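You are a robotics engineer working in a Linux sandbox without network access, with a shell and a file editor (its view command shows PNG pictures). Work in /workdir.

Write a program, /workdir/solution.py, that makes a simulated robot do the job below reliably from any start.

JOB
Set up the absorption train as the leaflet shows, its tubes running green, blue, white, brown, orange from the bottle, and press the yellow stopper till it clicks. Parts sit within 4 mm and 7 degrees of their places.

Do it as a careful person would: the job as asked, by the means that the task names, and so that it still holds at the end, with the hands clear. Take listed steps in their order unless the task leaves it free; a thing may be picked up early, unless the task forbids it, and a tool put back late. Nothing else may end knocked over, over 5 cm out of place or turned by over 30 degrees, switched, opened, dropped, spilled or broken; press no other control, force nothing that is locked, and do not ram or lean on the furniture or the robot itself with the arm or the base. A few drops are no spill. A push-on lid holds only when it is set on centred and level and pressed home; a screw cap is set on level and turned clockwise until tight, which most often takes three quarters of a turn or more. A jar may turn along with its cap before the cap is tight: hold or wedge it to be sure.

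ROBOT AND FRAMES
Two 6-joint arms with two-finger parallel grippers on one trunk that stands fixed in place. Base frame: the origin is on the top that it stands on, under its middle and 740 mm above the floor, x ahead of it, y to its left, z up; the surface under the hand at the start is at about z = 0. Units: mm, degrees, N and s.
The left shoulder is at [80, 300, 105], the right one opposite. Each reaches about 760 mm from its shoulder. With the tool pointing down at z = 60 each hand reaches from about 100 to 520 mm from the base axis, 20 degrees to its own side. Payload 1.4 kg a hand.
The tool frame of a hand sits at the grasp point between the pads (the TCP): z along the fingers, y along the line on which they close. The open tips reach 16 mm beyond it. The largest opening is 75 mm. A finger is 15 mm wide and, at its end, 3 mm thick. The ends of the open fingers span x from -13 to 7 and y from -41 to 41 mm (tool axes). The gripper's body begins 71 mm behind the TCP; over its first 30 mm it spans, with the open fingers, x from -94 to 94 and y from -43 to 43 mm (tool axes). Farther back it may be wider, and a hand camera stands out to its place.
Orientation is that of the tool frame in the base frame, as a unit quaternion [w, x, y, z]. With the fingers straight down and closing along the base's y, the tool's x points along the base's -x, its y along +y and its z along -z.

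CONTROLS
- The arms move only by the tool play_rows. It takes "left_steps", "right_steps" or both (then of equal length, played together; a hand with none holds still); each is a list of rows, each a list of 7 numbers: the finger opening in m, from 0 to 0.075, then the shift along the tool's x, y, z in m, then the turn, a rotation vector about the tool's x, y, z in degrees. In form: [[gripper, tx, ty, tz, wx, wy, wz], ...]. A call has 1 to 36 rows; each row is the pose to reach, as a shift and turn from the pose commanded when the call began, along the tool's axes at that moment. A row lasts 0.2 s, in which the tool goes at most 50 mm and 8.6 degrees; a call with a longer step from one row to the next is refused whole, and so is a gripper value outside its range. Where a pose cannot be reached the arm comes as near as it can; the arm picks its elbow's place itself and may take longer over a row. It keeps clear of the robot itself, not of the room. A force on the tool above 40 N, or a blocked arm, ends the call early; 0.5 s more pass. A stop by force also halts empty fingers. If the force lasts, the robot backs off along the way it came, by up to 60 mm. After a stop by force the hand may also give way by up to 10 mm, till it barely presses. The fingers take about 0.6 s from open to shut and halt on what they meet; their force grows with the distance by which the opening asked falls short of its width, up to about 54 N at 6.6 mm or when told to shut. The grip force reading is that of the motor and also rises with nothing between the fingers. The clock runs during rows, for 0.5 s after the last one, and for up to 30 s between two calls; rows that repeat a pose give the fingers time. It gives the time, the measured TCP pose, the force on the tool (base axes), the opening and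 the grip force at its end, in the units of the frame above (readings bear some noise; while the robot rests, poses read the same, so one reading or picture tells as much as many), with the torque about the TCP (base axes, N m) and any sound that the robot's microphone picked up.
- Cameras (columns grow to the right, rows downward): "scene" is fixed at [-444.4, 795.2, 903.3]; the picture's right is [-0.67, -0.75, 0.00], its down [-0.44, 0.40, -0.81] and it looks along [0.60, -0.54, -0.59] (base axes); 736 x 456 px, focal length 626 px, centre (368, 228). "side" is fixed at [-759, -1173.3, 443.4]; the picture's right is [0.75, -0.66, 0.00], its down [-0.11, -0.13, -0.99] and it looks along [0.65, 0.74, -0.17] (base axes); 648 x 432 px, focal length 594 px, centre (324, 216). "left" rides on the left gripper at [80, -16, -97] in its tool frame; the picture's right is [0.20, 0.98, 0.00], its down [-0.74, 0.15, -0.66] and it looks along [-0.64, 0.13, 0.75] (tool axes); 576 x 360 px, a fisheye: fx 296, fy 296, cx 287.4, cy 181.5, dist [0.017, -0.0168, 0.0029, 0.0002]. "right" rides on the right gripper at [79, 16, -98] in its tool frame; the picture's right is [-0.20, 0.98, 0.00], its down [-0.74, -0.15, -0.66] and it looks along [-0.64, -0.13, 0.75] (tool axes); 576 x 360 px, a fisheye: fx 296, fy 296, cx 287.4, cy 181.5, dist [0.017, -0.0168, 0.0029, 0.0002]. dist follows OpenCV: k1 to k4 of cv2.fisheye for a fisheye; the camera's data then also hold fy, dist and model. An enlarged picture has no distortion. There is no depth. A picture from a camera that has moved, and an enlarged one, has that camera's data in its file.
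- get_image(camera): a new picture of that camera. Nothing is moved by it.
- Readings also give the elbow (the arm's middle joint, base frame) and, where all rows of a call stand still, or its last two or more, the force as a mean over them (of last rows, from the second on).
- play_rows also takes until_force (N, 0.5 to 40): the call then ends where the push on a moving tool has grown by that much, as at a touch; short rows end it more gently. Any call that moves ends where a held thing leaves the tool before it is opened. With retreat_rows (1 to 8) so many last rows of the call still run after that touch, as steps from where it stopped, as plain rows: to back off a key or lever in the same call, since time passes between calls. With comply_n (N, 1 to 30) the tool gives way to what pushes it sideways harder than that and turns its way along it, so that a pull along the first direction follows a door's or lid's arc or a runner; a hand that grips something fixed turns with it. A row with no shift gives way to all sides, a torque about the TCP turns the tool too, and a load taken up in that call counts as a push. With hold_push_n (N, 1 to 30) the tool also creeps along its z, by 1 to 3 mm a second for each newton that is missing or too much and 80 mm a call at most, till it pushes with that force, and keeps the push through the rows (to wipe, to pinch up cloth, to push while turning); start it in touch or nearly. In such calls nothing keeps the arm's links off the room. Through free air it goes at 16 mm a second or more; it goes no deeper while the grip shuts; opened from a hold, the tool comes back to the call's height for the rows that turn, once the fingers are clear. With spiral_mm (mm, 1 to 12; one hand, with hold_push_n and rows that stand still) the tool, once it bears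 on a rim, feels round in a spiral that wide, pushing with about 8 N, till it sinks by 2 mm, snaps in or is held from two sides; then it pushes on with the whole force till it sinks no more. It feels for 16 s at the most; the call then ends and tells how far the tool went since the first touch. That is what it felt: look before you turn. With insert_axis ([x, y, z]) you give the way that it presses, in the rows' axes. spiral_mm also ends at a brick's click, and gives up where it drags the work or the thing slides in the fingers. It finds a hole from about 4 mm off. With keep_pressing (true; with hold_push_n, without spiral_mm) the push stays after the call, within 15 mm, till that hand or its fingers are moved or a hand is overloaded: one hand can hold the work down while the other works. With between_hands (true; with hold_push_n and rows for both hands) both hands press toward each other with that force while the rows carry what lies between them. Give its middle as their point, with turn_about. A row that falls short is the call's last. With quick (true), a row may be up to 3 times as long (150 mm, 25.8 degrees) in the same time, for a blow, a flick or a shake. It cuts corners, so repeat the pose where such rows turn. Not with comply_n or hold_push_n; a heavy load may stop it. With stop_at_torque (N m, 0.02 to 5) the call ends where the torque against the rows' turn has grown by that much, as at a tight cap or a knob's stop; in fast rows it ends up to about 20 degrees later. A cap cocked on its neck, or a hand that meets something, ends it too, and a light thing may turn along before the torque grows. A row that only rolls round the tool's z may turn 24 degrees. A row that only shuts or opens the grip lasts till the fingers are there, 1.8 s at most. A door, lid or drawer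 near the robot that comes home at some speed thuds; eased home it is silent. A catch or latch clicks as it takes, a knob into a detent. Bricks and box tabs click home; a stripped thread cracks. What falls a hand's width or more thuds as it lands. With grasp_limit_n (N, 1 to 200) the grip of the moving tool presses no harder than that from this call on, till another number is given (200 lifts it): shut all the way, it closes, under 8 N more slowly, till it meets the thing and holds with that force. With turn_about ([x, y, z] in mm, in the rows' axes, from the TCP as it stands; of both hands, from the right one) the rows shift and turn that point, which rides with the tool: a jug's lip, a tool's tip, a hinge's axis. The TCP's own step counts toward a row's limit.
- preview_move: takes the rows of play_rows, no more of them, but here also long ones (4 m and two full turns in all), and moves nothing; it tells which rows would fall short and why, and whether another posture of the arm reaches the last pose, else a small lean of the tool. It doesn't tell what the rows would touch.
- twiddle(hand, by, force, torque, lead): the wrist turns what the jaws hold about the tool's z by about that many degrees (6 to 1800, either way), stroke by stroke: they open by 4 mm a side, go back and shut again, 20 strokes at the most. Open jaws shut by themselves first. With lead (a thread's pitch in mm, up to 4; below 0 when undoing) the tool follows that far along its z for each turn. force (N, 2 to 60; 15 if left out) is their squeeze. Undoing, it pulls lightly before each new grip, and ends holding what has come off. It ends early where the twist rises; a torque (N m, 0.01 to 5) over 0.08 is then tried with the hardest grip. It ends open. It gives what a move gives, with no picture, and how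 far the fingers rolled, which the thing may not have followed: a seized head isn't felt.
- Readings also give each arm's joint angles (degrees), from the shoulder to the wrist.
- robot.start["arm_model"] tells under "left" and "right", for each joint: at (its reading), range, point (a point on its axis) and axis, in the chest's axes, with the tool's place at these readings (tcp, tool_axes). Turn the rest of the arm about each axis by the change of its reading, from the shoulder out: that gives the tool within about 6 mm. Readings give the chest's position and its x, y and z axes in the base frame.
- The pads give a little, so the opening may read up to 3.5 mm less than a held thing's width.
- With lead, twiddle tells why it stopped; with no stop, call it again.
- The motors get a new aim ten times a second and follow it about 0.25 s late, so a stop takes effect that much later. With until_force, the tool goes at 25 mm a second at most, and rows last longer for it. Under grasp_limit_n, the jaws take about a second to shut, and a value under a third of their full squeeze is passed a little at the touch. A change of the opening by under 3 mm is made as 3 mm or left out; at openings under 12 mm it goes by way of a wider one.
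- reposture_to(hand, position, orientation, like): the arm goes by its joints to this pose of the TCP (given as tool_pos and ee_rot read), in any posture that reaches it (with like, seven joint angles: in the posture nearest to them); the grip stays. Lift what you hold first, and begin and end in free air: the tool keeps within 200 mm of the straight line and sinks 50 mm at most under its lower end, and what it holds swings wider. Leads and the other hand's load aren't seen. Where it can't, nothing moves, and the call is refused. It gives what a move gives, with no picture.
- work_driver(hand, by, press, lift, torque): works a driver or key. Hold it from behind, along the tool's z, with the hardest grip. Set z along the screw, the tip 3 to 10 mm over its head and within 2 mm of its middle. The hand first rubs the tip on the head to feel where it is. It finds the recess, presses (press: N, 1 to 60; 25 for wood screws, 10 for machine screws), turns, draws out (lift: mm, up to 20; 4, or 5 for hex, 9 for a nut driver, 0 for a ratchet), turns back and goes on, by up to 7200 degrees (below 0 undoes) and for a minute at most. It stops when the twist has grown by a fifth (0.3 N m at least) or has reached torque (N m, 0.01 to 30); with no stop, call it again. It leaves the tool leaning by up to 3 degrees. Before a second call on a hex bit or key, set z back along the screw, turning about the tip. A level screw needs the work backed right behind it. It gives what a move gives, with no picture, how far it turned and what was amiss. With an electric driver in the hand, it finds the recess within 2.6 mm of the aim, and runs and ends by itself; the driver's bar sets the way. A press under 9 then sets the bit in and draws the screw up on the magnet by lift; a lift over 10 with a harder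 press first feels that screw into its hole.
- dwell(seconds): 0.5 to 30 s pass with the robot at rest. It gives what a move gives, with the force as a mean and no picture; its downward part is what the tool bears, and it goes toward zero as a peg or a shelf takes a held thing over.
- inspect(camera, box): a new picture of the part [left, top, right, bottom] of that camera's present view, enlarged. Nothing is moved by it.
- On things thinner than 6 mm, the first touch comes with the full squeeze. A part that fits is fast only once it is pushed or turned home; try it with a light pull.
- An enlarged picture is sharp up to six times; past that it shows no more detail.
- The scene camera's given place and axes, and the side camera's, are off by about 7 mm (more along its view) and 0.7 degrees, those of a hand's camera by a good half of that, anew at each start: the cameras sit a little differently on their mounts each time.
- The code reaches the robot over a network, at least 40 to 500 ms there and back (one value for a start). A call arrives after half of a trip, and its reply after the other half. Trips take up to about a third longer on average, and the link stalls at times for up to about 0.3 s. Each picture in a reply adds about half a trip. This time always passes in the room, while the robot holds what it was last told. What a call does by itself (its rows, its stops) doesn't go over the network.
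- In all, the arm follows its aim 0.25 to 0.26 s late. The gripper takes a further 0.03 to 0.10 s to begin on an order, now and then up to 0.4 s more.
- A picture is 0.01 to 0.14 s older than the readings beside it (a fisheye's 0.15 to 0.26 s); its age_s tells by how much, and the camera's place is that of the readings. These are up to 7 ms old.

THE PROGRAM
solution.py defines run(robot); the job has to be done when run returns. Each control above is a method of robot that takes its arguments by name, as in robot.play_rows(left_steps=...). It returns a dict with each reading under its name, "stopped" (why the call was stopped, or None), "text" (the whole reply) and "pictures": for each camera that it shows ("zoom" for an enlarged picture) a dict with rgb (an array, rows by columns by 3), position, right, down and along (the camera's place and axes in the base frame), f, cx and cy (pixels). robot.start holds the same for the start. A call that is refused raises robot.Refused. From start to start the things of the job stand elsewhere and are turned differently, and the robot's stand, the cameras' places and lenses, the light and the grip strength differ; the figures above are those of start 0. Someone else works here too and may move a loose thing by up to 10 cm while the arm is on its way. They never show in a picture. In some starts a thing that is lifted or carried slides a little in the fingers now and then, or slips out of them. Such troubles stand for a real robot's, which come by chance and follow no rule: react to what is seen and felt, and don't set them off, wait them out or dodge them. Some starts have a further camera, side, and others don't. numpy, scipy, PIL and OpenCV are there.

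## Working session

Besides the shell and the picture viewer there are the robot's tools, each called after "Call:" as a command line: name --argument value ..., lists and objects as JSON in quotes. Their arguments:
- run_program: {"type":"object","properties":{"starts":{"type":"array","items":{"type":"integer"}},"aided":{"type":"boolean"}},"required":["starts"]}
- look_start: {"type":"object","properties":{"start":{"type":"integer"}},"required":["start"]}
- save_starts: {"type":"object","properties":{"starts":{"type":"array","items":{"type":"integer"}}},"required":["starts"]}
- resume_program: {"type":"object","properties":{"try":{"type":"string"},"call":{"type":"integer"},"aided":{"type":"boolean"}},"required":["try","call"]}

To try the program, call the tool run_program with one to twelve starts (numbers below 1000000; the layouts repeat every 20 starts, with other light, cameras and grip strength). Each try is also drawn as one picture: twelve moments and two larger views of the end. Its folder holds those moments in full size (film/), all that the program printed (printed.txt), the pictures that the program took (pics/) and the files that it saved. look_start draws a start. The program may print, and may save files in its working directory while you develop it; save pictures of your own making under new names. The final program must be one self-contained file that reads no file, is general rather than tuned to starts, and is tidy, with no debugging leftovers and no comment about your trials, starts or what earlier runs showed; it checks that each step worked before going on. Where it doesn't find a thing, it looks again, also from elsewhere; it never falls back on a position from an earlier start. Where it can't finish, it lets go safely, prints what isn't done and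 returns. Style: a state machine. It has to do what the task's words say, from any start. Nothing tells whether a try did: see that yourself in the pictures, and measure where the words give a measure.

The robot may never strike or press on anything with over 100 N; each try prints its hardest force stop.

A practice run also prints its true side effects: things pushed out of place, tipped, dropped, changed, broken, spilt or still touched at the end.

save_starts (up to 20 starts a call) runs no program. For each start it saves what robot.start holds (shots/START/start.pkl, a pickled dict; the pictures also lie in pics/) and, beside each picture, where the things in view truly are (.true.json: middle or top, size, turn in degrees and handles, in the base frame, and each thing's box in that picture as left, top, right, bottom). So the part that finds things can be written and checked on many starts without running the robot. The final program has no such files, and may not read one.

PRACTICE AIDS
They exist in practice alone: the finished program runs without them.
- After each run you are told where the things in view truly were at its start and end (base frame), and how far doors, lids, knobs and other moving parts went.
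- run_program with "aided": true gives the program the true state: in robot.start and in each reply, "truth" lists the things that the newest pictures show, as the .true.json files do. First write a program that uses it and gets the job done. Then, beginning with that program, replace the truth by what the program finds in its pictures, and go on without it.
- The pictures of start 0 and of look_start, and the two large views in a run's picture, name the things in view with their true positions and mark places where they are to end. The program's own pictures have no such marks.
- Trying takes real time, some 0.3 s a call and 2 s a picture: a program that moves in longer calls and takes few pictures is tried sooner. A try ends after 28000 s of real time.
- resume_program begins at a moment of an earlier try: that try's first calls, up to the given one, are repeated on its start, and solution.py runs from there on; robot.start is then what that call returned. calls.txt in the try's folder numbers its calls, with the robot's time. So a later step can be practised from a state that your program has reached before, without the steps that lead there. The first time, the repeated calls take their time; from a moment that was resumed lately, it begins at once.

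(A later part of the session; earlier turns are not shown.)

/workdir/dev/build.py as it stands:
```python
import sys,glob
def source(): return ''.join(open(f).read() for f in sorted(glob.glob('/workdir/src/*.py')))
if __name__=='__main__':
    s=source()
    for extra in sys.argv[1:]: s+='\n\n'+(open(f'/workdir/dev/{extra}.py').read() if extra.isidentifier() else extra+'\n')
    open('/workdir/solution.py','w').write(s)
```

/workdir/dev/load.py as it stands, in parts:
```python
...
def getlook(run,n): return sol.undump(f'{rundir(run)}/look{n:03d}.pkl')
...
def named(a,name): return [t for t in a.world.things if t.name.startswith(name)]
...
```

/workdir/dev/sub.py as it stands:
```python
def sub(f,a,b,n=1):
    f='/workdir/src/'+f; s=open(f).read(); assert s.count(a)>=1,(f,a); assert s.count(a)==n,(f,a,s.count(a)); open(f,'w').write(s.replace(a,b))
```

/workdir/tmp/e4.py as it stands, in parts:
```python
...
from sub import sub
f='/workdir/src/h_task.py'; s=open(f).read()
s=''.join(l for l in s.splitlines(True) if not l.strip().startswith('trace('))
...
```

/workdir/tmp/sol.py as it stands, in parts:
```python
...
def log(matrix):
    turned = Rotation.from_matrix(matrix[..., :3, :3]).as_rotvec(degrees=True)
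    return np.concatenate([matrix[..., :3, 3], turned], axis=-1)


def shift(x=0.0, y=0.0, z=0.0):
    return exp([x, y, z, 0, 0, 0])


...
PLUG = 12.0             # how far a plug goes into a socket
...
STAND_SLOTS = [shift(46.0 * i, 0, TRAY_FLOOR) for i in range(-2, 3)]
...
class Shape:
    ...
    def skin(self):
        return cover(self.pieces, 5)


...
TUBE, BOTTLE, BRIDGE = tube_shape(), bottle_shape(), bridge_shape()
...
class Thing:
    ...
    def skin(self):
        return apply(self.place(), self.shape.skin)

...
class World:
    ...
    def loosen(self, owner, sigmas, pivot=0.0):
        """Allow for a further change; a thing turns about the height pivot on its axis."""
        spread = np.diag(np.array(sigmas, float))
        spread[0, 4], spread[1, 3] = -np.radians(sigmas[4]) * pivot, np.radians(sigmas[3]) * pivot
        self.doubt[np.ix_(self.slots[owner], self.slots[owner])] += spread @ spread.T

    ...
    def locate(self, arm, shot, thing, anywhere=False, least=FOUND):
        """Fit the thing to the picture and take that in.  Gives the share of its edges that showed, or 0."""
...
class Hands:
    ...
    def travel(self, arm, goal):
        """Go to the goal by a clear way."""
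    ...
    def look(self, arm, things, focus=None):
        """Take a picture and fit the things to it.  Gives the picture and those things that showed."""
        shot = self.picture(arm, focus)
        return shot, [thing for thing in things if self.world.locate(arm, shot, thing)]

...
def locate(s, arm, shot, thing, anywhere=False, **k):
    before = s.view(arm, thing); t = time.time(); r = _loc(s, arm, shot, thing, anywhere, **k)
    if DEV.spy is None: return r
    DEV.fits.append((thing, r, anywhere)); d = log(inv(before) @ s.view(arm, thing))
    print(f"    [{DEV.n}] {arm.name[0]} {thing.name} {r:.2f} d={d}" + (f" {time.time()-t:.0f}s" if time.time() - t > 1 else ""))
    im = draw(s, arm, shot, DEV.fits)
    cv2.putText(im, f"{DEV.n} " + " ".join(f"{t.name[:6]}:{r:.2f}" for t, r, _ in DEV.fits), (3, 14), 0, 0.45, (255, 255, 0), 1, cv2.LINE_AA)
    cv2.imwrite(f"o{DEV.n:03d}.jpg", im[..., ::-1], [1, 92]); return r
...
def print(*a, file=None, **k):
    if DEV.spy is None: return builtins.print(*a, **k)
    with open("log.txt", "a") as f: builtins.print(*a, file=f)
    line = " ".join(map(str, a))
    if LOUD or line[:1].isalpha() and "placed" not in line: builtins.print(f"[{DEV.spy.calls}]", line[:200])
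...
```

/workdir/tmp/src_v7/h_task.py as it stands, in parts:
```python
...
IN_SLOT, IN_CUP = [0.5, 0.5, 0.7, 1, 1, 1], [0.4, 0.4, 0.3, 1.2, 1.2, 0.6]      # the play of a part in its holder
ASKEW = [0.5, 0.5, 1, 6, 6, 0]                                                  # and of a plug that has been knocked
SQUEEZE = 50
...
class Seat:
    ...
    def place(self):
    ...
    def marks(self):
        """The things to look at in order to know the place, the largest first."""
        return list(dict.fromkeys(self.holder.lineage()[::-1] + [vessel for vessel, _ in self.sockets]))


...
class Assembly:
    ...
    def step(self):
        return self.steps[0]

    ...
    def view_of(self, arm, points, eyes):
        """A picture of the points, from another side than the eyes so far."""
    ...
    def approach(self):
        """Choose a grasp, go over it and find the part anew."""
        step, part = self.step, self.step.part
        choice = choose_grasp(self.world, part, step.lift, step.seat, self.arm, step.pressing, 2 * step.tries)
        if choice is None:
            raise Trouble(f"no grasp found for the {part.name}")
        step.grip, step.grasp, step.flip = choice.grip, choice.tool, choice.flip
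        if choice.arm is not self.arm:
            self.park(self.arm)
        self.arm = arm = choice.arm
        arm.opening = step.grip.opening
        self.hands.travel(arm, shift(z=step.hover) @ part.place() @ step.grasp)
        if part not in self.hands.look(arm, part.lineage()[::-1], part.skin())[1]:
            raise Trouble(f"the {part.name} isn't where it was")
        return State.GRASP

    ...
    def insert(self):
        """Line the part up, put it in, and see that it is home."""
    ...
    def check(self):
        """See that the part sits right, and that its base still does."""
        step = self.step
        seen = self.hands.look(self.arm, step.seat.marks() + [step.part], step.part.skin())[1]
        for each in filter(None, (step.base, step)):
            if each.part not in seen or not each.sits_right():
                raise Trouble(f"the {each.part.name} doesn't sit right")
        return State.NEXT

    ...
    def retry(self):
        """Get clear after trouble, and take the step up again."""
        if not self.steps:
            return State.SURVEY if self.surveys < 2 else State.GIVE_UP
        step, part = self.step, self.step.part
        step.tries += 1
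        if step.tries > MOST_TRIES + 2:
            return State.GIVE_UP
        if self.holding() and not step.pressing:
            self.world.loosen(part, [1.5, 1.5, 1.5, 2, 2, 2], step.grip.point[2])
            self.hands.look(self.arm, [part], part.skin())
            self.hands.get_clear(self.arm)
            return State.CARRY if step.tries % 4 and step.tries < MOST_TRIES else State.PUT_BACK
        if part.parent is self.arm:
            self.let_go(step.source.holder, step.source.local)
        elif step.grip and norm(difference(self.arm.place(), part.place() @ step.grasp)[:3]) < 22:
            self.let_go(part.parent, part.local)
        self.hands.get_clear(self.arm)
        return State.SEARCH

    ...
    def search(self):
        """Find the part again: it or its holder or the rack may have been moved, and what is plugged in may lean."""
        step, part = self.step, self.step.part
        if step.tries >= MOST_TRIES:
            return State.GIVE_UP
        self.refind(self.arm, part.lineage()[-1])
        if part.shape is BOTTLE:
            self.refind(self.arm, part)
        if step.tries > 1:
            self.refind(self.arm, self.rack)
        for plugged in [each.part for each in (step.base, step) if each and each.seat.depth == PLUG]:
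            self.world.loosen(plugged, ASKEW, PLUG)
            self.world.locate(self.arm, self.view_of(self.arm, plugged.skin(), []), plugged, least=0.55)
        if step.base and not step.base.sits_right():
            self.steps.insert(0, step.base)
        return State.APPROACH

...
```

```bash
cd /workdir && python3 - <<'E'
import sys
sys.path.insert(0,'dev')
from sub import sub
sub('h_task.py', '''        self.hands.travel(arm, shift(z=step.hover) @ part.place() @ step.grasp)
        if part not in''', '''        self.hands.travel(arm, shift(z=step.hover) @ part.place() @ step.grasp)
        self.world.loosen(part, IN_SLOT if part.shape is TUBE else IN_CUP, PLUG)
        if part not in''')
sub('h_task.py', '''            self.world.loosen(part, [1.5, 1.5, 1.5, 2, 2, 2], step.grip.point[2])
            self.hands.look(self.arm, [part], part.skin())
''', '''            self.world.loosen(part, [1.5, 1.5, 1.5, 2, 2, 2], step.grip.point[2])
            for vessel in step.seat.marks()[1:]:
                self.world.loosen(vessel, IN_SLOT, 40)
            self.hands.look(self.arm, [part], part.skin())
''')
sub('h_task.py', '''        """Find the part again: it or its holder or the rack may have been moved, and what is plugged in may lean."""''',
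'''        """Find the part again: it or its holder or the rack may have been moved, and it or its base may lean."""''')
sub('h_task.py', '''        for plugged in [each.part for each in (step.base, step) if each and each.seat.depth == PLUG]:
            self.world.loosen(plugged, ASKEW, PLUG)
            self.world.locate(self.arm, self.view_of(self.arm, plugged.skin(), []), plugged, least=0.55)
''', '''        for each in filter(None, (step.base, step)):
            self.world.loosen(each.part, ASKEW, PLUG)
            self.world.locate(self.arm, self.view_of(self.arm, each.part.skin(), []), each.part, least=0.55)
''')
sub('h_task.py', "# and of a plug that has been knocked", "# and of one that has been knocked")
E
cat > tmp/o5.py <<'E'
import sys; sys.path.insert(0,'/workdir/dev')
from load import *
for n in (202,208,217,226):
  for piv in (12,40):
    out=[]
    for k in range(5):
        a,arm,shot=getlook('53.108',n); t=named(a,'orange')[0]
        a.world.loosen(t,IN_SLOT,piv); a.world.locate(arm,shot,a.stand); r=a.world.locate(arm,shot,t); out.append(round(r,2))
    print(n,piv,out,log(inv(STAND_SLOTS[2])@t.local))
E
python3 tmp/o5.py
```

```text
202 12 [np.float64(0.89), np.float64(0.89), np.float64(0.89), np.float64(0.89), np.float64(0.89)] [ 0.7  -0.29  0.39 -1.16 -2.22  0.07]
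202 40 [np.float64(0.89), np.float64(0.89), np.float64(0.89), np.float64(0.89), np.float64(0.89)] [ 0.91 -0.47  0.36 -1.2  -2.23  0.07]
208 12 [np.float64(0.9), np.float64(0.9), np.float64(0.9), np.float64(0.9), np.float64(0.9)] [ 0.77 -0.27  0.38 -1.16 -2.2   0.06]
208 40 [np.float64(0.9), np.float64(0.9), np.float64(0.9), np.float64(0.9), np.float64(0.9)] [ 0.98 -0.44  0.36 -1.2  -2.22  0.06]
217 12 [np.float64(0.89), np.float64(0.89), np.float64(0.89), np.float64(0.89), np.float64(0.89)] [ 0.7  -0.3   0.39 -1.16 -2.21  0.1 ]
217 40 [np.float64(0.89), np.float64(0.89), np.float64(0.89), np.float64(0.89), np.float64(0.89)] [ 0.91 -0.47  0.36 -1.2  -2.23  0.1 ]
226 12 [np.float64(0.9), np.float64(0.9), np.float64(0.91), np.float64(0.91), np.float64(0.9)] [ 0.67 -0.33  0.42 -1.2  -2.19  0.05]
226 40 [np.float64(0.9), np.float64(0.91), np.float64(0.9), np.float64(0.9), np.float64(0.9)] [ 0.87 -0.5   0.39 -1.24 -2.2   0.06]
```

```bash
cd /workdir && python3 dev/build.py tail && awk 'length>120' src/*.py; cp -r src tmp/src_v8; df -h /workdir | tail -1
```

```text
/dev/vda        252G   36G   47G  44% /
```

Call:
run_program --starts '[74,75,77,78,79,80,81,82,83,84,85,128]'

```text
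start 74: the program ran to its end; ended at 748 s after 490 calls; force stops 0; side effects: none; picture: runs/054_start74/film.png
truly, at the start (base frame, mm): absorption rack middle [315.0, 74.0, 41.0], turned -92.0 degrees; two-necked bottle middle [282.0, 384.0, 64.0], turned -87.0 degrees; green absorption tube middle [405.0, 343.0, 63.0], turned -87.0 degrees; blue absorption tube middle [399.0, 481.0, 63.0], turned -87.0 degrees; white absorption tube middle [407.0, 297.0, 63.0], turned -87.0 degrees; brown absorption tube middle [401.0, 435.0, 63.0], turned -87.0 degrees; orange absorption tube middle [403.0, 389.0, 63.0], turned -87.0 degrees; glass bridge middle [270.0, -202.0, 30.0], turned -90.0 degrees; glass bridge middle [270.0, -318.0, 30.0], turned -90.0 degrees; glass bridge middle [330.0, -202.0, 30.0], turned -90.0 degrees; glass bridge middle [330.0, -318.0, 30.0], turned -90.0 degrees; glass bridge middle [390.0, -202.0, 30.0], turned -90.0 degrees; guard tube middle [450.0, -310.0, 49.0], turned -90.0 degrees; dropping funnel middle [450.0, -210.0, 57.0], turned -90.0 degrees; funnel stopper middle [390.0, -318.0, 21.0], turned 90.0 degrees; bridge tray middle [355.0, -260.0, 9.0], turned -90.0 degrees
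truly, at the end (base frame, mm): absorption rack middle [315.0, 74.0, 41.0], turned -92.0 degrees; two-necked bottle middle [320.0, 199.0, 77.0], turned -92.0 degrees; green absorption tube middle [318.0, 148.0, 76.0], turned -92.0 degrees; blue absorption tube middle [316.0, 99.0, 76.0], turned -92.0 degrees; white absorption tube middle [315.0, 49.0, 76.0], turned -92.0 degrees; brown absorption tube middle [313.0, -1.0, 76.0], turned -92.0 degrees; orange absorption tube middle [312.0, -51.0, 76.0], turned -92.0 degrees; glass bridge middle [299.0, 174.0, 150.0], turned -93.0 degrees; glass bridge middle [335.0, 123.0, 150.0], turned 89.0 degrees; glass bridge middle [296.0, 75.0, 150.0], turned -90.0 degrees; glass bridge middle [334.0, 24.0, 150.0], turned -93.0 degrees; glass bridge middle [294.0, -24.0, 150.0], turned -91.0 degrees; guard tube middle [332.0, -49.0, 169.0], turned -92.0 degrees; dropping funnel middle [339.0, 198.0, 177.0], turned -90.0 degrees; funnel stopper middle [339.0, 198.0, 233.0], turned 86.0 degrees; absorption tube tray middle [352.0, 387.0, 27.0], turned -87.0 degrees
[483] PRESS {'heard': 'snap'}
[490] real 114.035233876

start 75: the program ran to its end; ended at 871 s after 490 calls; force stops 0; side effects: none; picture: runs/054_start75/film.png
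truly, at the start (base frame, mm): absorption rack middle [312.0, 63.0, 41.0], turned -84.0 degrees; two-necked bottle middle [271.0, 372.0, 64.0], turned -88.0 degrees; green absorption tube middle [394.0, 331.0, 63.0], turned -88.0 degrees; blue absorption tube middle [389.0, 468.0, 63.0], turned -88.0 degrees; white absorption tube middle [395.0, 285.0, 63.0], turned -88.0 degrees; brown absorption tube middle [391.0, 422.0, 63.0], turned -88.0 degrees; orange absorption tube middle [392.0, 376.0, 63.0], turned -88.0 degrees; glass bridge middle [270.0, -202.0, 30.0], turned -90.0 degrees; glass bridge middle [270.0, -318.0, 30.0], turned -90.0 degrees; glass bridge middle [330.0, -202.0, 30.0], turned -90.0 degrees; glass bridge middle [330.0, -318.0, 30.0], turned -90.0 degrees; glass bridge middle [390.0, -202.0, 30.0], turned -90.0 degrees; guard tube middle [450.0, -310.0, 49.0], turned -90.0 degrees; dropping funnel middle [450.0, -210.0, 57.0], turned -90.0 degrees; funnel stopper middle [390.0, -318.0, 21.0], turned 90.0 degrees; bridge tray middle [355.0, -260.0, 9.0], turned -90.0 degrees
truly, at the end (base frame, mm): absorption rack middle [312.0, 63.0, 41.0], turned -84.0 degrees; two-necked bottle middle [300.0, 188.0, 77.0], turned -85.0 degrees; green absorption tube middle [305.0, 138.0, 76.0], turned -84.0 degrees; blue absorption tube middle [309.0, 88.0, 76.0], turned -85.0 degrees; white absorption tube middle [314.0, 38.0, 76.0], turned -84.0 degrees; brown absorption tube middle [319.0, -12.0, 76.0], turned -84.0 degrees; orange absorption tube middle [324.0, -61.0, 76.0], turned -84.0 degrees; glass bridge middle [283.0, 161.0, 150.0], turned -86.0 degrees; glass bridge middle [325.0, 115.0, 150.0], turned 95.0 degrees; glass bridge middle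 [291.0, 61.0, 150.0], turned -84.0 degrees; glass bridge middle [335.0, 15.0, 150.0], turned -84.0 degrees; glass bridge middle [302.0, -38.0, 150.0], turned -84.0 degrees; guard tube middle [343.0, -58.0, 169.0], turned -83.0 degrees; dropping funnel middle [319.0, 190.0, 177.0], turned -84.0 degrees; funnel stopper middle [319.0, 190.0, 233.0], turned 93.0 degrees; absorption tube tray middle [341.0, 375.0, 27.0], turned -88.0 degrees
[483] PRESS {'heard': 'snap'}
[490] real 103.349197878

start 77: the program ran to its end; ended at 734 s after 503 calls; force stops 0; side effects: none; picture: runs/054_start77/film.png
truly, at the start (base frame, mm): absorption rack middle [264.0, 3.0, 41.0], turned -86.0 degrees; two-necked bottle middle [217.0, 336.0, 64.0], turned -93.0 degrees; green absorption tube middle [336.0, 283.0, 63.0], turned -92.0 degrees; blue absorption tube middle [342.0, 422.0, 63.0], turned -93.0 degrees; white absorption tube middle [334.0, 237.0, 63.0], turned -93.0 degrees; brown absorption tube middle [340.0, 376.0, 63.0], turned -93.0 degrees; orange absorption tube middle [338.0, 331.0, 63.0], turned -93.0 degrees; glass bridge middle [220.0, -252.0, 30.0], turned -90.0 degrees; glass bridge middle [220.0, -368.0, 30.0], turned -90.0 degrees; glass bridge middle [280.0, -252.0, 30.0], turned -90.0 degrees; glass bridge middle [280.0, -368.0, 30.0], turned -90.0 degrees; glass bridge middle [340.0, -252.0, 30.0], turned -90.0 degrees; guard tube middle [400.0, -360.0, 49.0], turned -90.0 degrees; dropping funnel middle [400.0, -260.0, 57.0], turned -90.0 degrees; funnel stopper middle [340.0, -368.0, 21.0], turned 90.0 degrees; absorption tube tray middle [287.0, 333.0, 27.0], turned -93.0 degrees
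truly, at the end (base frame, mm): absorption rack middle [264.0, 3.0, 41.0], turned -86.0 degrees; two-necked bottle middle [255.0, 128.0, 77.0], turned -86.0 degrees; green absorption tube middle [259.0, 78.0, 76.0], turned -86.0 degrees; blue absorption tube middle [262.0, 28.0, 76.0], turned -86.0 degrees; white absorption tube middle [266.0, -21.0, 76.0], turned -86.0 degrees; brown absorption tube middle [270.0, -71.0, 76.0], turned -86.0 degrees; orange absorption tube middle [274.0, -121.0, 76.0], turned -85.0 degrees; glass bridge middle [238.0, 102.0, 150.0], turned -86.0 degrees; glass bridge middle [280.0, 55.0, 150.0], turned 94.0 degrees; glass bridge middle [245.0, 3.0, 150.0], turned -85.0 degrees; glass bridge middle [287.0, -45.0, 150.0], turned 95.0 degrees; glass bridge middle [253.0, -97.0, 150.0], turned -86.0 degrees; guard tube middle [293.0, -119.0, 169.0], turned -86.0 degrees; dropping funnel middle [275.0, 129.0, 177.0], turned -85.0 degrees; funnel stopper middle [275.0, 129.0, 233.0], turned 97.0 degrees; absorption tube tray middle [287.0, 333.0, 27.0], turned -93.0 degrees
[164] insert: the white tube doesn't go home
[496] PRESS {'heard': 'snap'}
[503] real 98.350621732

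start 78: the program ran to its end; ended at 978 s after 575 calls; force stops 0; side effects: none; picture: runs/054_start78/film.png
truly, at the start (base frame, mm): absorption rack middle [301.0, 57.0, 41.0], turned -90.0 degrees; two-necked bottle middle [285.0, 380.0, 64.0], turned -90.0 degrees; green absorption tube middle [406.0, 334.0, 63.0], turned -90.0 degrees; blue absorption tube middle [406.0, 472.0, 63.0], turned -90.0 degrees; white absorption tube middle [406.0, 288.0, 63.0], turned -90.0 degrees; brown absorption tube middle [406.0, 426.0, 63.0], turned -90.0 degrees; orange absorption tube middle [406.0, 380.0, 63.0], turned -90.0 degrees; glass bridge middle [270.0, -202.0, 30.0], turned -90.0 degrees; glass bridge middle [270.0, -318.0, 30.0], turned -90.0 degrees; glass bridge middle [330.0, -202.0, 30.0], turned -90.0 degrees; glass bridge middle [330.0, -318.0, 30.0], turned -90.0 degrees; glass bridge middle [390.0, -202.0, 30.0], turned -90.0 degrees; guard tube middle [450.0, -310.0, 49.0], turned -90.0 degrees; dropping funnel middle [450.0, -210.0, 57.0], turned -90.0 degrees; funnel stopper middle [390.0, -318.0, 21.0], turned 90.0 degrees; bridge tray middle [355.0, -260.0, 9.0], turned -90.0 degrees
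truly, at the end (base frame, mm): absorption rack middle [301.0, 57.0, 41.0], turned -90.0 degrees; two-necked bottle middle [301.0, 182.0, 77.0], turned -90.0 degrees; green absorption tube middle [301.0, 132.0, 76.0], turned -90.0 degrees; blue absorption tube middle [301.0, 82.0, 76.0], turned -90.0 degrees; white absorption tube middle [301.0, 32.0, 76.0], turned -90.0 degrees; brown absorption tube middle [301.0, -18.0, 76.0], turned -90.0 degrees; orange absorption tube middle [301.0, -68.0, 76.0], turned -90.0 degrees; glass bridge middle [282.0, 157.0, 150.0], turned -91.0 degrees; glass bridge middle [320.0, 107.0, 150.0], turned -88.0 degrees; glass bridge middle [283.0, 58.0, 151.0], turned -89.0 degrees; glass bridge middle [321.0, 8.0, 150.0], turned -90.0 degrees; glass bridge middle [283.0, -42.0, 151.0], turned -90.0 degrees; guard tube middle [317.0, -58.0, 170.0], turned -93.0 degrees; dropping funnel middle [320.0, 183.0, 177.0], turned -88.0 degrees; funnel stopper middle [458.0, -11.0, 10.0], turned -148.0 degrees; absorption tube tray middle [355.0, 380.0, 27.0], turned -90.0 degrees
[468] CARRY {'stopped': 'stopped in row 25 (right hand): the held thing left the tool; the commanded pose is now the measured one', 'heard': 'thud'}
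[468] carry: the right arm was stopped on its way
[482] approach: the stopper isn't where it was
[497] approach: the stopper isn't where it was
[512] approach: the stopper isn't where it was
[527] approach: the stopper isn't where it was
[544] approach: the stopper isn't where it was
[559] approach: the stopper isn't where it was
[574] approach: the stopper isn't where it was
[574] Not done: placing the stopper, pressing the stopper
[575] real 128.047986483

start 79: the program ran to its end; ended at 732 s after 501 calls; force stops 0; side effects: none; picture: runs/054_start79/film.png
truly, at the start (base frame, mm): absorption rack middle [297.0, 73.0, 41.0], turned -89.0 degrees; two-necked bottle middle [270.0, 395.0, 64.0], turned -91.0 degrees; green absorption tube middle [391.0, 348.0, 63.0], turned -91.0 degrees; blue absorption tube middle [392.0, 486.0, 63.0], turned -91.0 degrees; white absorption tube middle [390.0, 302.0, 63.0], turned -91.0 degrees; brown absorption tube middle [392.0, 440.0, 63.0], turned -91.0 degrees; orange absorption tube middle [391.0, 394.0, 63.0], turned -91.0 degrees; glass bridge middle [265.0, -178.0, 30.0], turned -89.0 degrees; glass bridge middle [266.0, -294.0, 30.0], turned -89.0 degrees; glass bridge middle [325.0, -177.0, 30.0], turned -89.0 degrees; glass bridge middle [326.0, -293.0, 30.0], turned -89.0 degrees; glass bridge middle [385.0, -176.0, 30.0], turned -89.0 degrees; guard tube middle [446.0, -284.0, 49.0], turned -89.0 degrees; dropping funnel middle [445.0, -184.0, 57.0], turned -89.0 degrees; funnel stopper middle [386.0, -292.0, 21.0], turned 91.0 degrees; bridge tray middle [350.0, -235.0, 9.0], turned -89.0 degrees
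truly, at the end (base frame, mm): absorption rack middle [297.0, 73.0, 41.0], turned -89.0 degrees; two-necked bottle middle [294.0, 198.0, 77.0], turned -89.0 degrees; green absorption tube middle [295.0, 148.0, 76.0], turned -89.0 degrees; blue absorption tube middle [296.0, 98.0, 76.0], turned -89.0 degrees; white absorption tube middle [297.0, 48.0, 76.0], turned -89.0 degrees; brown absorption tube middle [298.0, -1.0, 76.0], turned -89.0 degrees; orange absorption tube middle [300.0, -51.0, 76.0], turned -89.0 degrees; glass bridge middle [275.0, 172.0, 150.0], turned -89.0 degrees; glass bridge middle [314.0, 124.0, 150.0], turned -90.0 degrees; glass bridge middle [276.0, 74.0, 150.0], turned -88.0 degrees; glass bridge middle [316.0, 25.0, 151.0], turned -88.0 degrees; glass bridge middle [279.0, -26.0, 150.0], turned -88.0 degrees; guard tube middle [319.0, -49.0, 169.0], turned -86.0 degrees; dropping funnel middle [313.0, 198.0, 177.0], turned -86.0 degrees; funnel stopper middle [313.0, 198.0, 233.0], turned 88.0 degrees; absorption tube tray middle [340.0, 395.0, 27.0], turned -91.0 degrees
[494] PRESS {'heard': 'snap'}
[501] real 106.647167578

start 80: the program ran to its end; ended at 758 s after 527 calls; force stops 0; side effects: none; picture: runs/054_start80/film.png
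truly, at the start (base frame, mm): absorption rack middle [319.0, 65.0, 41.0], turned -92.0 degrees; two-necked bottle middle [265.0, 389.0, 64.0], turned -88.0 degrees; green absorption tube middle [388.0, 348.0, 63.0], turned -88.0 degrees; blue absorption tube middle [382.0, 486.0, 63.0], turned -88.0 degrees; white absorption tube middle [390.0, 302.0, 63.0], turned -88.0 degrees; brown absorption tube middle [384.0, 440.0, 63.0], turned -88.0 degrees; orange absorption tube middle [386.0, 394.0, 63.0], turned -88.0 degrees; glass bridge middle [270.0, -202.0, 30.0], turned -90.0 degrees; glass bridge middle [270.0, -318.0, 30.0], turned -90.0 degrees; glass bridge middle [330.0, -202.0, 30.0], turned -90.0 degrees; glass bridge middle [330.0, -318.0, 30.0], turned -90.0 degrees; glass bridge middle [390.0, -202.0, 30.0], turned -90.0 degrees; guard tube middle [450.0, -310.0, 49.0], turned -90.0 degrees; dropping funnel middle [450.0, -210.0, 57.0], turned -90.0 degrees; funnel stopper middle [390.0, -318.0, 21.0], turned 90.0 degrees; bridge tray middle [355.0, -260.0, 9.0], turned -90.0 degrees
truly, at the end (base frame, mm): absorption rack middle [319.0, 65.0, 41.0], turned -92.0 degrees; two-necked bottle middle [324.0, 190.0, 77.0], turned -92.0 degrees; green absorption tube middle [322.0, 140.0, 76.0], turned -92.0 degrees; blue absorption tube middle [320.0, 90.0, 76.0], turned -92.0 degrees; white absorption tube middle [318.0, 40.0, 76.0], turned -93.0 degrees; brown absorption tube middle [316.0, -10.0, 76.0], turned -93.0 degrees; orange absorption tube middle [314.0, -60.0, 76.0], turned -92.0 degrees; glass bridge middle [305.0, 166.0, 150.0], turned -92.0 degrees; glass bridge middle [341.0, 114.0, 150.0], turned 88.0 degrees; glass bridge middle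 [300.0, 66.0, 151.0], turned -92.0 degrees; glass bridge middle [337.0, 14.0, 150.0], turned -93.0 degrees; glass bridge middle [297.0, -33.0, 151.0], turned -91.0 degrees; guard tube middle [335.0, -60.0, 169.0], turned -95.0 degrees; dropping funnel middle [344.0, 189.0, 177.0], turned -97.0 degrees; funnel stopper middle [344.0, 189.0, 233.0], turned 83.0 degrees; absorption tube tray middle [335.0, 392.0, 27.0], turned -88.0 degrees
[49] LIFT {'stopped': 'stopped in row 6 (left hand): the held thing left the tool; the commanded pose is now the measured one'}
[49] lift: the bottle isn't in the hand
[102] LIFT {'stopped': 'stopped in row 6 (left hand): the held thing left the tool; the commanded pose is now the measured one'}
[102] lift: the green tube isn't in the hand
[520] PRESS {'heard': 'snap'}
[527] real 114.288377308

start 81: the program ran to its end; ended at 755 s after 484 calls; force stops 0; side effects: none; picture: runs/054_start81/film.png
truly, at the start (base frame, mm): absorption rack middle [318.0, 67.0, 41.0], turned -94.0 degrees; two-necked bottle middle [283.0, 376.0, 64.0], turned -89.0 degrees; green absorption tube middle [404.0, 332.0, 63.0], turned -89.0 degrees; blue absorption tube middle [403.0, 470.0, 63.0], turned -89.0 degrees; white absorption tube middle [405.0, 286.0, 63.0], turned -89.0 degrees; brown absorption tube middle [403.0, 423.0, 63.0], turned -89.0 degrees; orange absorption tube middle [404.0, 378.0, 63.0], turned -89.0 degrees; glass bridge middle [264.0, -199.0, 30.0], turned -88.0 degrees; glass bridge middle [268.0, -315.0, 30.0], turned -88.0 degrees; glass bridge middle [324.0, -198.0, 30.0], turned -88.0 degrees; glass bridge middle [328.0, -313.0, 30.0], turned -88.0 degrees; glass bridge middle [384.0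, -196.0, 30.0], turned -88.0 degrees; guard tube middle [447.0, -302.0, 49.0], turned -88.0 degrees; dropping funnel middle [444.0, -202.0, 57.0], turned -88.0 degrees; funnel stopper middle [388.0, -312.0, 21.0], turned 92.0 degrees; bridge tray middle [351.0, -255.0, 9.0], turned -88.0 degrees
truly, at the end (base frame, mm): absorption rack middle [318.0, 67.0, 41.0], turned -94.0 degrees; two-necked bottle middle [326.0, 191.0, 77.0], turned -94.0 degrees; green absorption tube middle [323.0, 141.0, 76.0], turned -94.0 degrees; blue absorption tube middle [319.0, 92.0, 76.0], turned -94.0 degrees; white absorption tube middle [316.0, 42.0, 76.0], turned -94.0 degrees; brown absorption tube middle [313.0, -8.0, 76.0], turned -94.0 degrees; orange absorption tube middle [310.0, -58.0, 76.0], turned -94.0 degrees; glass bridge middle [305.0, 168.0, 150.0], turned -95.0 degrees; glass bridge middle [340.0, 115.0, 150.0], turned 85.0 degrees; glass bridge middle [299.0, 69.0, 150.0], turned -93.0 degrees; glass bridge middle [334.0, 16.0, 150.0], turned -94.0 degrees; glass bridge middle [292.0, -31.0, 150.0], turned -93.0 degrees; guard tube middle [330.0, -59.0, 169.0], turned -94.0 degrees; dropping funnel middle [346.0, 189.0, 177.0], turned -97.0 degrees; funnel stopper middle [346.0, 189.0, 233.0], turned 87.0 degrees; absorption tube tray middle [353.0, 377.0, 27.0], turned -89.0 degrees
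[477] PRESS {'heard': 'snap'}
[484] real 107.44347694

start 82: the program ran to its end; ended at 763 s after 539 calls; force stops 0; side effects: none; picture: runs/054_start82/film.png
truly, at the start (base frame, mm): absorption rack middle [298.0, 64.0, 41.0], turned -92.0 degrees; two-necked bottle middle [281.0, 399.0, 64.0], turned -93.0 degrees; green absorption tube middle [400.0, 348.0, 63.0], turned -93.0 degrees; blue absorption tube middle [407.0, 485.0, 63.0], turned -93.0 degrees; white absorption tube middle [398.0, 302.0, 63.0], turned -93.0 degrees; brown absorption tube middle [405.0, 439.0, 63.0], turned -93.0 degrees; orange absorption tube middle [402.0, 393.0, 63.0], turned -93.0 degrees; glass bridge middle [270.0, -202.0, 30.0], turned -90.0 degrees; glass bridge middle [270.0, -318.0, 30.0], turned -90.0 degrees; glass bridge middle [330.0, -202.0, 30.0], turned -90.0 degrees; glass bridge middle [330.0, -318.0, 30.0], turned -90.0 degrees; glass bridge middle [390.0, -202.0, 30.0], turned -90.0 degrees; guard tube middle [450.0, -310.0, 49.0], turned -90.0 degrees; dropping funnel middle [450.0, -210.0, 57.0], turned -90.0 degrees; funnel stopper middle [390.0, -318.0, 21.0], turned 90.0 degrees; bridge tray middle [355.0, -260.0, 9.0], turned -90.0 degrees
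truly, at the end (base frame, mm): absorption rack middle [298.0, 64.0, 41.0], turned -92.0 degrees; two-necked bottle middle [302.0, 189.0, 77.0], turned -92.0 degrees; green absorption tube middle [300.0, 139.0, 76.0], turned -92.0 degrees; blue absorption tube middle [299.0, 89.0, 76.0], turned -92.0 degrees; white absorption tube middle [298.0, 39.0, 76.0], turned -92.0 degrees; brown absorption tube middle [296.0, -11.0, 76.0], turned -92.0 degrees; orange absorption tube middle [295.0, -61.0, 76.0], turned -92.0 degrees; glass bridge middle [283.0, 165.0, 150.0], turned -92.0 degrees; glass bridge middle [318.0, 114.0, 150.0], turned 88.0 degrees; glass bridge middle [279.0, 66.0, 150.0], turned -91.0 degrees; glass bridge middle [316.0, 14.0, 150.0], turned -91.0 degrees; glass bridge middle [277.0, -35.0, 151.0], turned -91.0 degrees; guard tube middle [316.0, -60.0, 169.0], turned -93.0 degrees; dropping funnel middle [322.0, 189.0, 177.0], turned -91.0 degrees; funnel stopper middle [322.0, 189.0, 233.0], turned 87.0 degrees; absorption tube tray middle [351.0, 396.0, 27.0], turned -93.0 degrees
[52] LIFT {'stopped': 'stopped in row 6 (left hand): the held thing left the tool; the commanded pose is now the measured one'}
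[52] lift: the bottle isn't in the hand
[532] PRESS {'heard': 'snap'}
[539] real 116.40836074

start 83: the program ran to its end; ended at 723 s after 495 calls; force stops 0; side effects: none; picture: runs/054_start83/film.png
truly, at the start (base frame, mm): absorption rack middle [269.0, 64.0, 41.0], turned -93.0 degrees; two-necked bottle middle [223.0, 401.0, 64.0], turned -94.0 degrees; green absorption tube middle [340.0, 346.0, 63.0], turned -94.0 degrees; blue absorption tube middle [350.0, 484.0, 63.0], turned -94.0 degrees; white absorption tube middle [337.0, 302.0, 63.0], turned -94.0 degrees; brown absorption tube middle [347.0, 437.0, 63.0], turned -94.0 degrees; orange absorption tube middle [343.0, 392.0, 63.0], turned -94.0 degrees; glass bridge middle [220.0, -202.0, 30.0], turned -90.0 degrees; glass bridge middle [220.0, -318.0, 30.0], turned -90.0 degrees; glass bridge middle [280.0, -202.0, 30.0], turned -90.0 degrees; glass bridge middle [280.0, -318.0, 30.0], turned -90.0 degrees; glass bridge middle [340.0, -202.0, 30.0], turned -90.0 degrees; guard tube middle [400.0, -310.0, 49.0], turned -90.0 degrees; dropping funnel middle [400.0, -210.0, 57.0], turned -90.0 degrees; funnel stopper middle [340.0, -318.0, 21.0], turned 90.0 degrees; bridge tray middle [305.0, -260.0, 9.0], turned -90.0 degrees
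truly, at the end (base frame, mm): absorption rack middle [269.0, 64.0, 41.0], turned -93.0 degrees; two-necked bottle middle [275.0, 189.0, 77.0], turned -93.0 degrees; green absorption tube middle [273.0, 138.0, 76.0], turned -93.0 degrees; blue absorption tube middle [270.0, 89.0, 76.0], turned -93.0 degrees; white absorption tube middle [268.0, 39.0, 76.0], turned -93.0 degrees; brown absorption tube middle [265.0, -11.0, 76.0], turned -93.0 degrees; orange absorption tube middle [263.0, -61.0, 76.0], turned -93.0 degrees; glass bridge middle [255.0, 165.0, 150.0], turned -93.0 degrees; glass bridge middle [291.0, 113.0, 150.0], turned 87.0 degrees; glass bridge middle [250.0, 66.0, 150.0], turned -92.0 degrees; glass bridge middle [286.0, 14.0, 150.0], turned 86.0 degrees; glass bridge middle [245.0, -34.0, 150.0], turned -92.0 degrees; guard tube middle [282.0, -59.0, 169.0], turned -95.0 degrees; dropping funnel middle [294.0, 188.0, 177.0], turned -92.0 degrees; funnel stopper middle [294.0, 188.0, 233.0], turned 90.0 degrees; absorption tube tray middle [292.0, 396.0, 27.0], turned -94.0 degrees
[298] insert: the bottle-green bridge doesn't go in
[488] PRESS {'heard': 'snap'}
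[495] real 98.349980301

start 84: the program ran to its end; ended at 678 s after 492 calls; force stops 0; side effects: none; picture: runs/054_start84/film.png
truly, at the start (base frame, mm): absorption rack middle [264.0, 55.0, 41.0], turned -90.0 degrees; two-necked bottle middle [222.0, 375.0, 64.0], turned -88.0 degrees; green absorption tube middle [344.0, 333.0, 63.0], turned -88.0 degrees; blue absorption tube middle [341.0, 471.0, 63.0], turned -88.0 degrees; white absorption tube middle [345.0, 287.0, 63.0], turned -88.0 degrees; brown absorption tube middle [342.0, 424.0, 63.0], turned -88.0 degrees; orange absorption tube middle [343.0, 378.0, 63.0], turned -88.0 degrees; glass bridge middle [220.0, -202.0, 30.0], turned -90.0 degrees; glass bridge middle [220.0, -318.0, 30.0], turned -90.0 degrees; glass bridge middle [280.0, -202.0, 30.0], turned -90.0 degrees; glass bridge middle [280.0, -318.0, 30.0], turned -90.0 degrees; glass bridge middle [340.0, -202.0, 30.0], turned -90.0 degrees; guard tube middle [400.0, -310.0, 49.0], turned -90.0 degrees; dropping funnel middle [400.0, -210.0, 57.0], turned -90.0 degrees; funnel stopper middle [340.0, -318.0, 21.0], turned 90.0 degrees; bridge tray middle [305.0, -260.0, 9.0], turned -90.0 degrees
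truly, at the end (base frame, mm): absorption rack middle [264.0, 55.0, 41.0], turned -90.0 degrees; two-necked bottle middle [263.0, 180.0, 77.0], turned -89.0 degrees; green absorption tube middle [263.0, 130.0, 76.0], turned -90.0 degrees; blue absorption tube middle [263.0, 80.0, 76.0], turned -90.0 degrees; white absorption tube middle [264.0, 30.0, 76.0], turned -90.0 degrees; brown absorption tube middle [264.0, -20.0, 76.0], turned -90.0 degrees; orange absorption tube middle [265.0, -70.0, 76.0], turned -89.0 degrees; glass bridge middle [244.0, 155.0, 150.0], turned -91.0 degrees; glass bridge middle [282.0, 106.0, 150.0], turned 90.0 degrees; glass bridge middle [244.0, 55.0, 150.0], turned -90.0 degrees; glass bridge middle [283.0, 6.0, 151.0], turned -89.0 degrees; glass bridge middle [246.0, -44.0, 151.0], turned -87.0 degrees; guard tube middle [286.0, -68.0, 169.0], turned -90.0 degrees; dropping funnel middle [283.0, 180.0, 177.0], turned -93.0 degrees; funnel stopper middle [283.0, 180.0, 233.0], turned 89.0 degrees; absorption tube tray middle [292.0, 377.0, 27.0], turned -88.0 degrees
[485] PRESS {'heard': 'snap'}
[492] real 92.107994092

start 85: the program ran to its end; ended at 887 s after 498 calls; force stops 0; side effects: none; picture: runs/054_start85/film.png
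truly, at the start (base frame, mm): absorption rack middle [252.0, 16.0, 41.0], turned -92.0 degrees; two-necked bottle middle [231.0, 332.0, 64.0], turned -90.0 degrees; green absorption tube middle [352.0, 286.0, 63.0], turned -90.0 degrees; blue absorption tube middle [353.0, 424.0, 63.0], turned -90.0 degrees; white absorption tube middle [352.0, 240.0, 63.0], turned -90.0 degrees; brown absorption tube middle [353.0, 377.0, 63.0], turned -90.0 degrees; orange absorption tube middle [352.0, 332.0, 63.0], turned -90.0 degrees; glass bridge middle [220.0, -252.0, 30.0], turned -90.0 degrees; glass bridge middle [220.0, -368.0, 30.0], turned -90.0 degrees; glass bridge middle [280.0, -252.0, 30.0], turned -90.0 degrees; glass bridge middle [280.0, -368.0, 30.0], turned -90.0 degrees; glass bridge middle [340.0, -252.0, 30.0], turned -90.0 degrees; guard tube middle [400.0, -360.0, 49.0], turned -90.0 degrees; dropping funnel middle [400.0, -260.0, 57.0], turned -90.0 degrees; funnel stopper middle [340.0, -368.0, 21.0], turned 90.0 degrees; absorption tube tray middle [301.0, 332.0, 27.0], turned -90.0 degrees
truly, at the end (base frame, mm): absorption rack middle [252.0, 16.0, 41.0], turned -92.0 degrees; two-necked bottle middle [257.0, 141.0, 77.0], turned -92.0 degrees; green absorption tube middle [255.0, 91.0, 76.0], turned -92.0 degrees; blue absorption tube middle [253.0, 41.0, 76.0], turned -92.0 degrees; white absorption tube middle [251.0, -9.0, 76.0], turned -92.0 degrees; brown absorption tube middle [248.0, -59.0, 76.0], turned -92.0 degrees; orange absorption tube middle [247.0, -109.0, 76.0], turned -92.0 degrees; glass bridge middle [237.0, 117.0, 150.0], turned -92.0 degrees; glass bridge middle [273.0, 65.0, 150.0], turned 88.0 degrees; glass bridge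 middle [233.0, 17.0, 151.0], turned -92.0 degrees; glass bridge middle [269.0, -35.0, 150.0], turned 87.0 degrees; glass bridge middle [228.0, -83.0, 150.0], turned -92.0 degrees; guard tube middle [266.0, -109.0, 169.0], turned -91.0 degrees; dropping funnel middle [277.0, 140.0, 177.0], turned -91.0 degrees; funnel stopper middle [277.0, 140.0, 233.0], turned 90.0 degrees; absorption tube tray middle [301.0, 332.0, 27.0], turned -90.0 degrees
[306] insert: the bottle-green bridge doesn't go in
[491] PRESS {'heard': 'snap'}
[498] real 101.091755519

start 128: the program ran to its end; ended at 812 s after 475 calls; force stops 0; side effects: none; picture: runs/054_start128/film.png
truly, at the start (base frame, mm): absorption rack middle [213.0, -35.0, 41.0], turned -86.0 degrees; two-necked bottle middle [186.0, 289.0, 64.0], turned -91.0 degrees; green absorption tube middle [305.0, 240.0, 63.0], turned -89.0 degrees; blue absorption tube middle [301.0, 378.0, 63.0], turned -88.0 degrees; white absorption tube middle [307.0, 194.0, 63.0], turned -88.0 degrees; brown absorption tube middle [303.0, 332.0, 63.0], turned -88.0 degrees; orange absorption tube middle [302.0, 286.0, 63.0], turned -88.0 degrees; glass bridge middle [170.0, -302.0, 30.0], turned -90.0 degrees; glass bridge middle [170.0, -418.0, 30.0], turned -90.0 degrees; glass bridge middle [230.0, -302.0, 30.0], turned -90.0 degrees; glass bridge middle [230.0, -418.0, 30.0], turned -90.0 degrees; glass bridge middle [290.0, -302.0, 30.0], turned -90.0 degrees; guard tube middle [350.0, -410.0, 49.0], turned -90.0 degrees; dropping funnel middle [350.0, -310.0, 57.0], turned -90.0 degrees; funnel stopper middle [290.0, -418.0, 21.0], turned 90.0 degrees; absorption tube tray middle [253.0, 285.0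, 27.0], turned -88.0 degrees
truly, at the end (base frame, mm): absorption rack middle [213.0, -35.0, 41.0], turned -86.0 degrees; two-necked bottle middle [204.0, 90.0, 77.0], turned -86.0 degrees; green absorption tube middle [208.0, 40.0, 76.0], turned -86.0 degrees; blue absorption tube middle [210.0, -10.0, 76.0], turned -86.0 degrees; white absorption tube middle [215.0, -59.0, 76.0], turned -86.0 degrees; brown absorption tube middle [218.0, -109.0, 76.0], turned -86.0 degrees; orange absorption tube middle [221.0, -159.0, 76.0], turned -86.0 degrees; glass bridge middle [187.0, 64.0, 150.0], turned -87.0 degrees; glass bridge middle [228.0, 17.0, 150.0], turned 93.0 degrees; glass bridge middle [193.0, -35.0, 150.0], turned -85.0 degrees; glass bridge middle [236.0, -82.0, 150.0], turned 95.0 degrees; glass bridge middle [202.0, -134.0, 151.0], turned -86.0 degrees; guard tube middle [243.0, -155.0, 169.0], turned -87.0 degrees; dropping funnel middle [224.0, 91.0, 177.0], turned -85.0 degrees; funnel stopper middle [224.0, 91.0, 233.0], turned 96.0 degrees; bridge tray middle [255.0, -360.0, 9.0], turned -90.0 degrees
[468] PRESS {'heard': 'snap'}
[475] real 89.747909909
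```

```bash
cd /workdir && sed -n '/== approach stopper/,$p' runs/054_start78/log.txt | cut -c1-190 | head -50; grep "placed" runs/054_start78/log.txt | tail -4; ls runs/054_start78/film; cat dev/p.py
```

```text
== approach stopper call 457 t=717.9
  way 22 3 2.0s [14.4 22. ]
  (458) r n=28 at [ 382.7 -320.3   67.5] lag [-0.6  1.1  0.1 -0.6 -0.3  0. ] F [-0.1  1.   0.2] w 33.8 g 0.1   
  (459) r n=1 at [ 382.6 -320.3   67.5] lag [-0.7  1.1  0.1 -0.6 -0.3  0. ] F [-1.   0.4 -0.4] w 33.8 g 0.0   
    [460] r tray 0.62 d=[ 1.2  0.4 -0.8  0.7 -0.4 -0. ]
    [460] r stopper 0.88 d=[ 0.6 -0.6 -0.1 -0.9 -0.5  0.2]
   grasp az 61 tilt 54 point [ 0.  0. 25.]
== grasp stopper call 460 t=728.6
  (461) r n=5 at [ 382.9 -322.5   38.6] lag [ 0.   0.3  1.1  0.1  0.  -0.2] F [0.2 0.1 1.6] w 33.8 g 0.2   
  (462) r n=1 at [ 382.9 -322.4   38.7] lag [ 0.   0.4  1.2  0.1  0.  -0.2] F [ 0.4  0.4 -0.2] w 33.8 g 0.0   
    [463] r stopper 0.69 d=[-0.2  0.5 -0.2  0.1  0.1 -0. ]
    [463] r fingers 0.74 d=[-0.  0.  0.  0.  0. -0.]
  (464) r n=3 at [ 382.6 -323.    38.8] lag [ 0.  -0.1  1.1  0.  -0.2 -0.3] F [ 0.5 -0.5  1.1] w 17.0 g 49.3 {'grasp_limit_n': 50}  
== lift stopper call 464 t=734.1
  (465) r n=5 at [ 382.4 -322.6   63.6] lag [-0.5  0.9 -4.3  0.1  0.3 -0. ] F [-1.   0.8 -0.9] w 17.0 g 49.5   
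  (466) r n=1 at [ 382.4 -322.7   63.6] lag [-0.5  0.8 -4.3  0.1  0.3 -0. ] F [ 0.2  0.1 -0.3] w 17.0 g 49.2   
    [467] r stopper 0.74 d=[0.  0.7 0.2 1.2 0.8 0.5]
== carry stopper call 467 t=736.7
  way 22 3 1.0s [13. 15.]
  (468) r n=29 at [333.6 156.  291. ] lag [ 24.8 -21.4  10.   -1.9  -0.7   0.6] F [-1.  -0.1  0.5] w 0.0 g 23.3  SHORT [] {'stopped': 'stopped in row 25 (right hand): the held thing left the
carry: the right arm was stopped on its way
== retry stopper call 468 t=744.4
  (469) r n=3 at [333.9 156.6 288.2] lag [ 0.3  0.7 -2.8 -0.2  0.1 -0.1] F [0.8 1.  0. ] w 32.0 g 0.1   
  (470) r n=5 at [333.5 156.4 306.4] lag [ -0.6   0.5 -18.1   0.3  -0.2  -0. ] F [-0.9 -2.7 -1.2] w 32.0 g 0.2  SHORT ['right hand out of reach, approached as far as the arm can'] 
== search stopper call 470 t=747.2
  way 22 2 0.4s [22. 22.]
  (471) r n=25 at [ 248.7 -322.6  124.8] lag [-0.2 -2.1  2.6 -0.6 -0.1 -0.2] F [1.  0.4 1.5] w 32.0 g 0.1   
  (472) r n=1 at [ 248.7 -322.6  124.8] lag [-0.2 -2.1  2.6 -0.5 -0.1 -0.2] F [1.1 0.3 0.4] w 32.0 g 0.0   
    [473] r fingers 0.77 d=[-0. -0.  0. -0. -0. -0.]
    [473] r tray 0.86 d=[ 0.2  0.4  0.5  0.1 -0.   0.1]
  way 22 3 0.5s [22. 22.]
  (474) r n=26 at [299.9  97.8 256. ] lag [-0.2 -2.4 -2.8 -0.7  0.5  0.1] F [1.  2.  0.4] w 32.0 g 0.1   
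  (475) r n=1 at [299.9  97.8 256. ] lag [-0.2 -2.4 -2.8 -0.7  0.5  0.1] F [1.2 1.  1. ] w 32.0 g 0.1   
    [476] r fingers 0.91 d=[ 0. -0. -0. -0.  0.  0.]
    [476] r funnel 0.70 d=[-0.3 -0.   0.   0.3 -0.2  0.1]
  way 22 2 0.7s [22. 22.]
  (477) r n=23 at [ 324.6 -327.4   95.3] lag [-0.8 -1.4  3.  -0.3  0.2 -0.1] F [ 0.  -0.1  0.2] w 32.0 g 0.0   
  (478) r n=1 at [ 324.5 -327.5   94.8] lag [-0.9 -1.6  2.5 -0.2  0.2 -0.2] F [0.6 0.1 0.7] w 32.0 g 0.1   
    [479] r fingers 0.84 d=[ 0. -0. -0. -0.  0. -0.]
    [479] r stopper 0.00 d=[ 0. -0.  0.  0. -0.  0.]
== approach stopper call 479 t=770.2
  way 22 1 0.0s [22.  20.5]
  (480) r n=16 at [ 379.8 -321.3   68.4] lag [-1.8 -1.6  2.6 -0.7  0.2 -0.2] F [0.  0.  0.9] w 32.0 g 0.1   
  (481) r n=1 at [ 379.8 -321.3   68.4] lag [-1.8 -1.6  2.6 -0.7  0.2 -0.2] F [-0.2  0.   0.3] w 32.0 g 0.0   
    [482] r tray 0.81 d=[ 0.   0.2 -0.7  0.  -0.2  0. ]
    [482] r stopper 0.00 d=[ 0.  0.  0. -0. -0. -0.]
approach: the stopper isn't where it was
== retry stopper call 482 t=776.2
== search stopper call 482 t=776.2
  way 22 1 0.0s [22. 22.]
  blue-white bridge placed [-0.4  0.3  0.1  0.   0.8 -0.1]
  brown-orange bridge placed [ 0.4  0.3  0.1  0.2  0.  -0.1]
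  guard tube placed [ 0.7  0.4 -0.1 -0.1 -0.3 -0.5]
  funnel placed [-0.3  0.3 -0.3 -0.1 -0.   1.2]
00_0s.png
01_40s.png
02_80s.png
03_119s.png
04_168s.png
05_250s.png
06_316s.png
07_439s.png
08_607s.png
09_754s.png
10_880s.png
11_978s.png
import sys,glob,cv2,numpy as np
# usage: p.py RUN cols height names...  (raw pictures by number prefix; f3 = film)
R=lambda r:glob.glob('/workdir/runs/%03d_start%s'%(int(r.split('.')[0]),r.split('.')[1]))[0]; run=R(sys.argv[1]); cols=int(sys.argv[2]); H=int(sys.argv[3]); ims=[]
for n in sys.argv[4:]:
    if ':' in n: run=R(n.split(':')[0]); n=n.split(':')[1]
    if n[0]=='f': im=cv2.imread(sorted(glob.glob(run+'/film/*.*g'))[int(n[1:])])
    else: im=cv2.imread(glob.glob(f'{run}/pics/{int(n):03d}_*.png')[0])[::-1,::-1]
    im=cv2.resize(im,None,fx=H/im.shape[0],fy=H/im.shape[0],interpolation=cv2.INTER_AREA); cv2.putText(im,n,(3,14),0,0.5,(0,255,255),1,cv2.LINE_AA); ims.append(im)
rows=[np.hstack(ims[k:k+cols]) for k in range(0,len(ims),cols)]; w=max(r.shape[1] for r in rows)
cv2.imwrite('/workdir/tmp/a.png',np.vstack([np.pad(r,((0,0),(0,w-r.shape[1]),(0,0))) for r in rows]))
```

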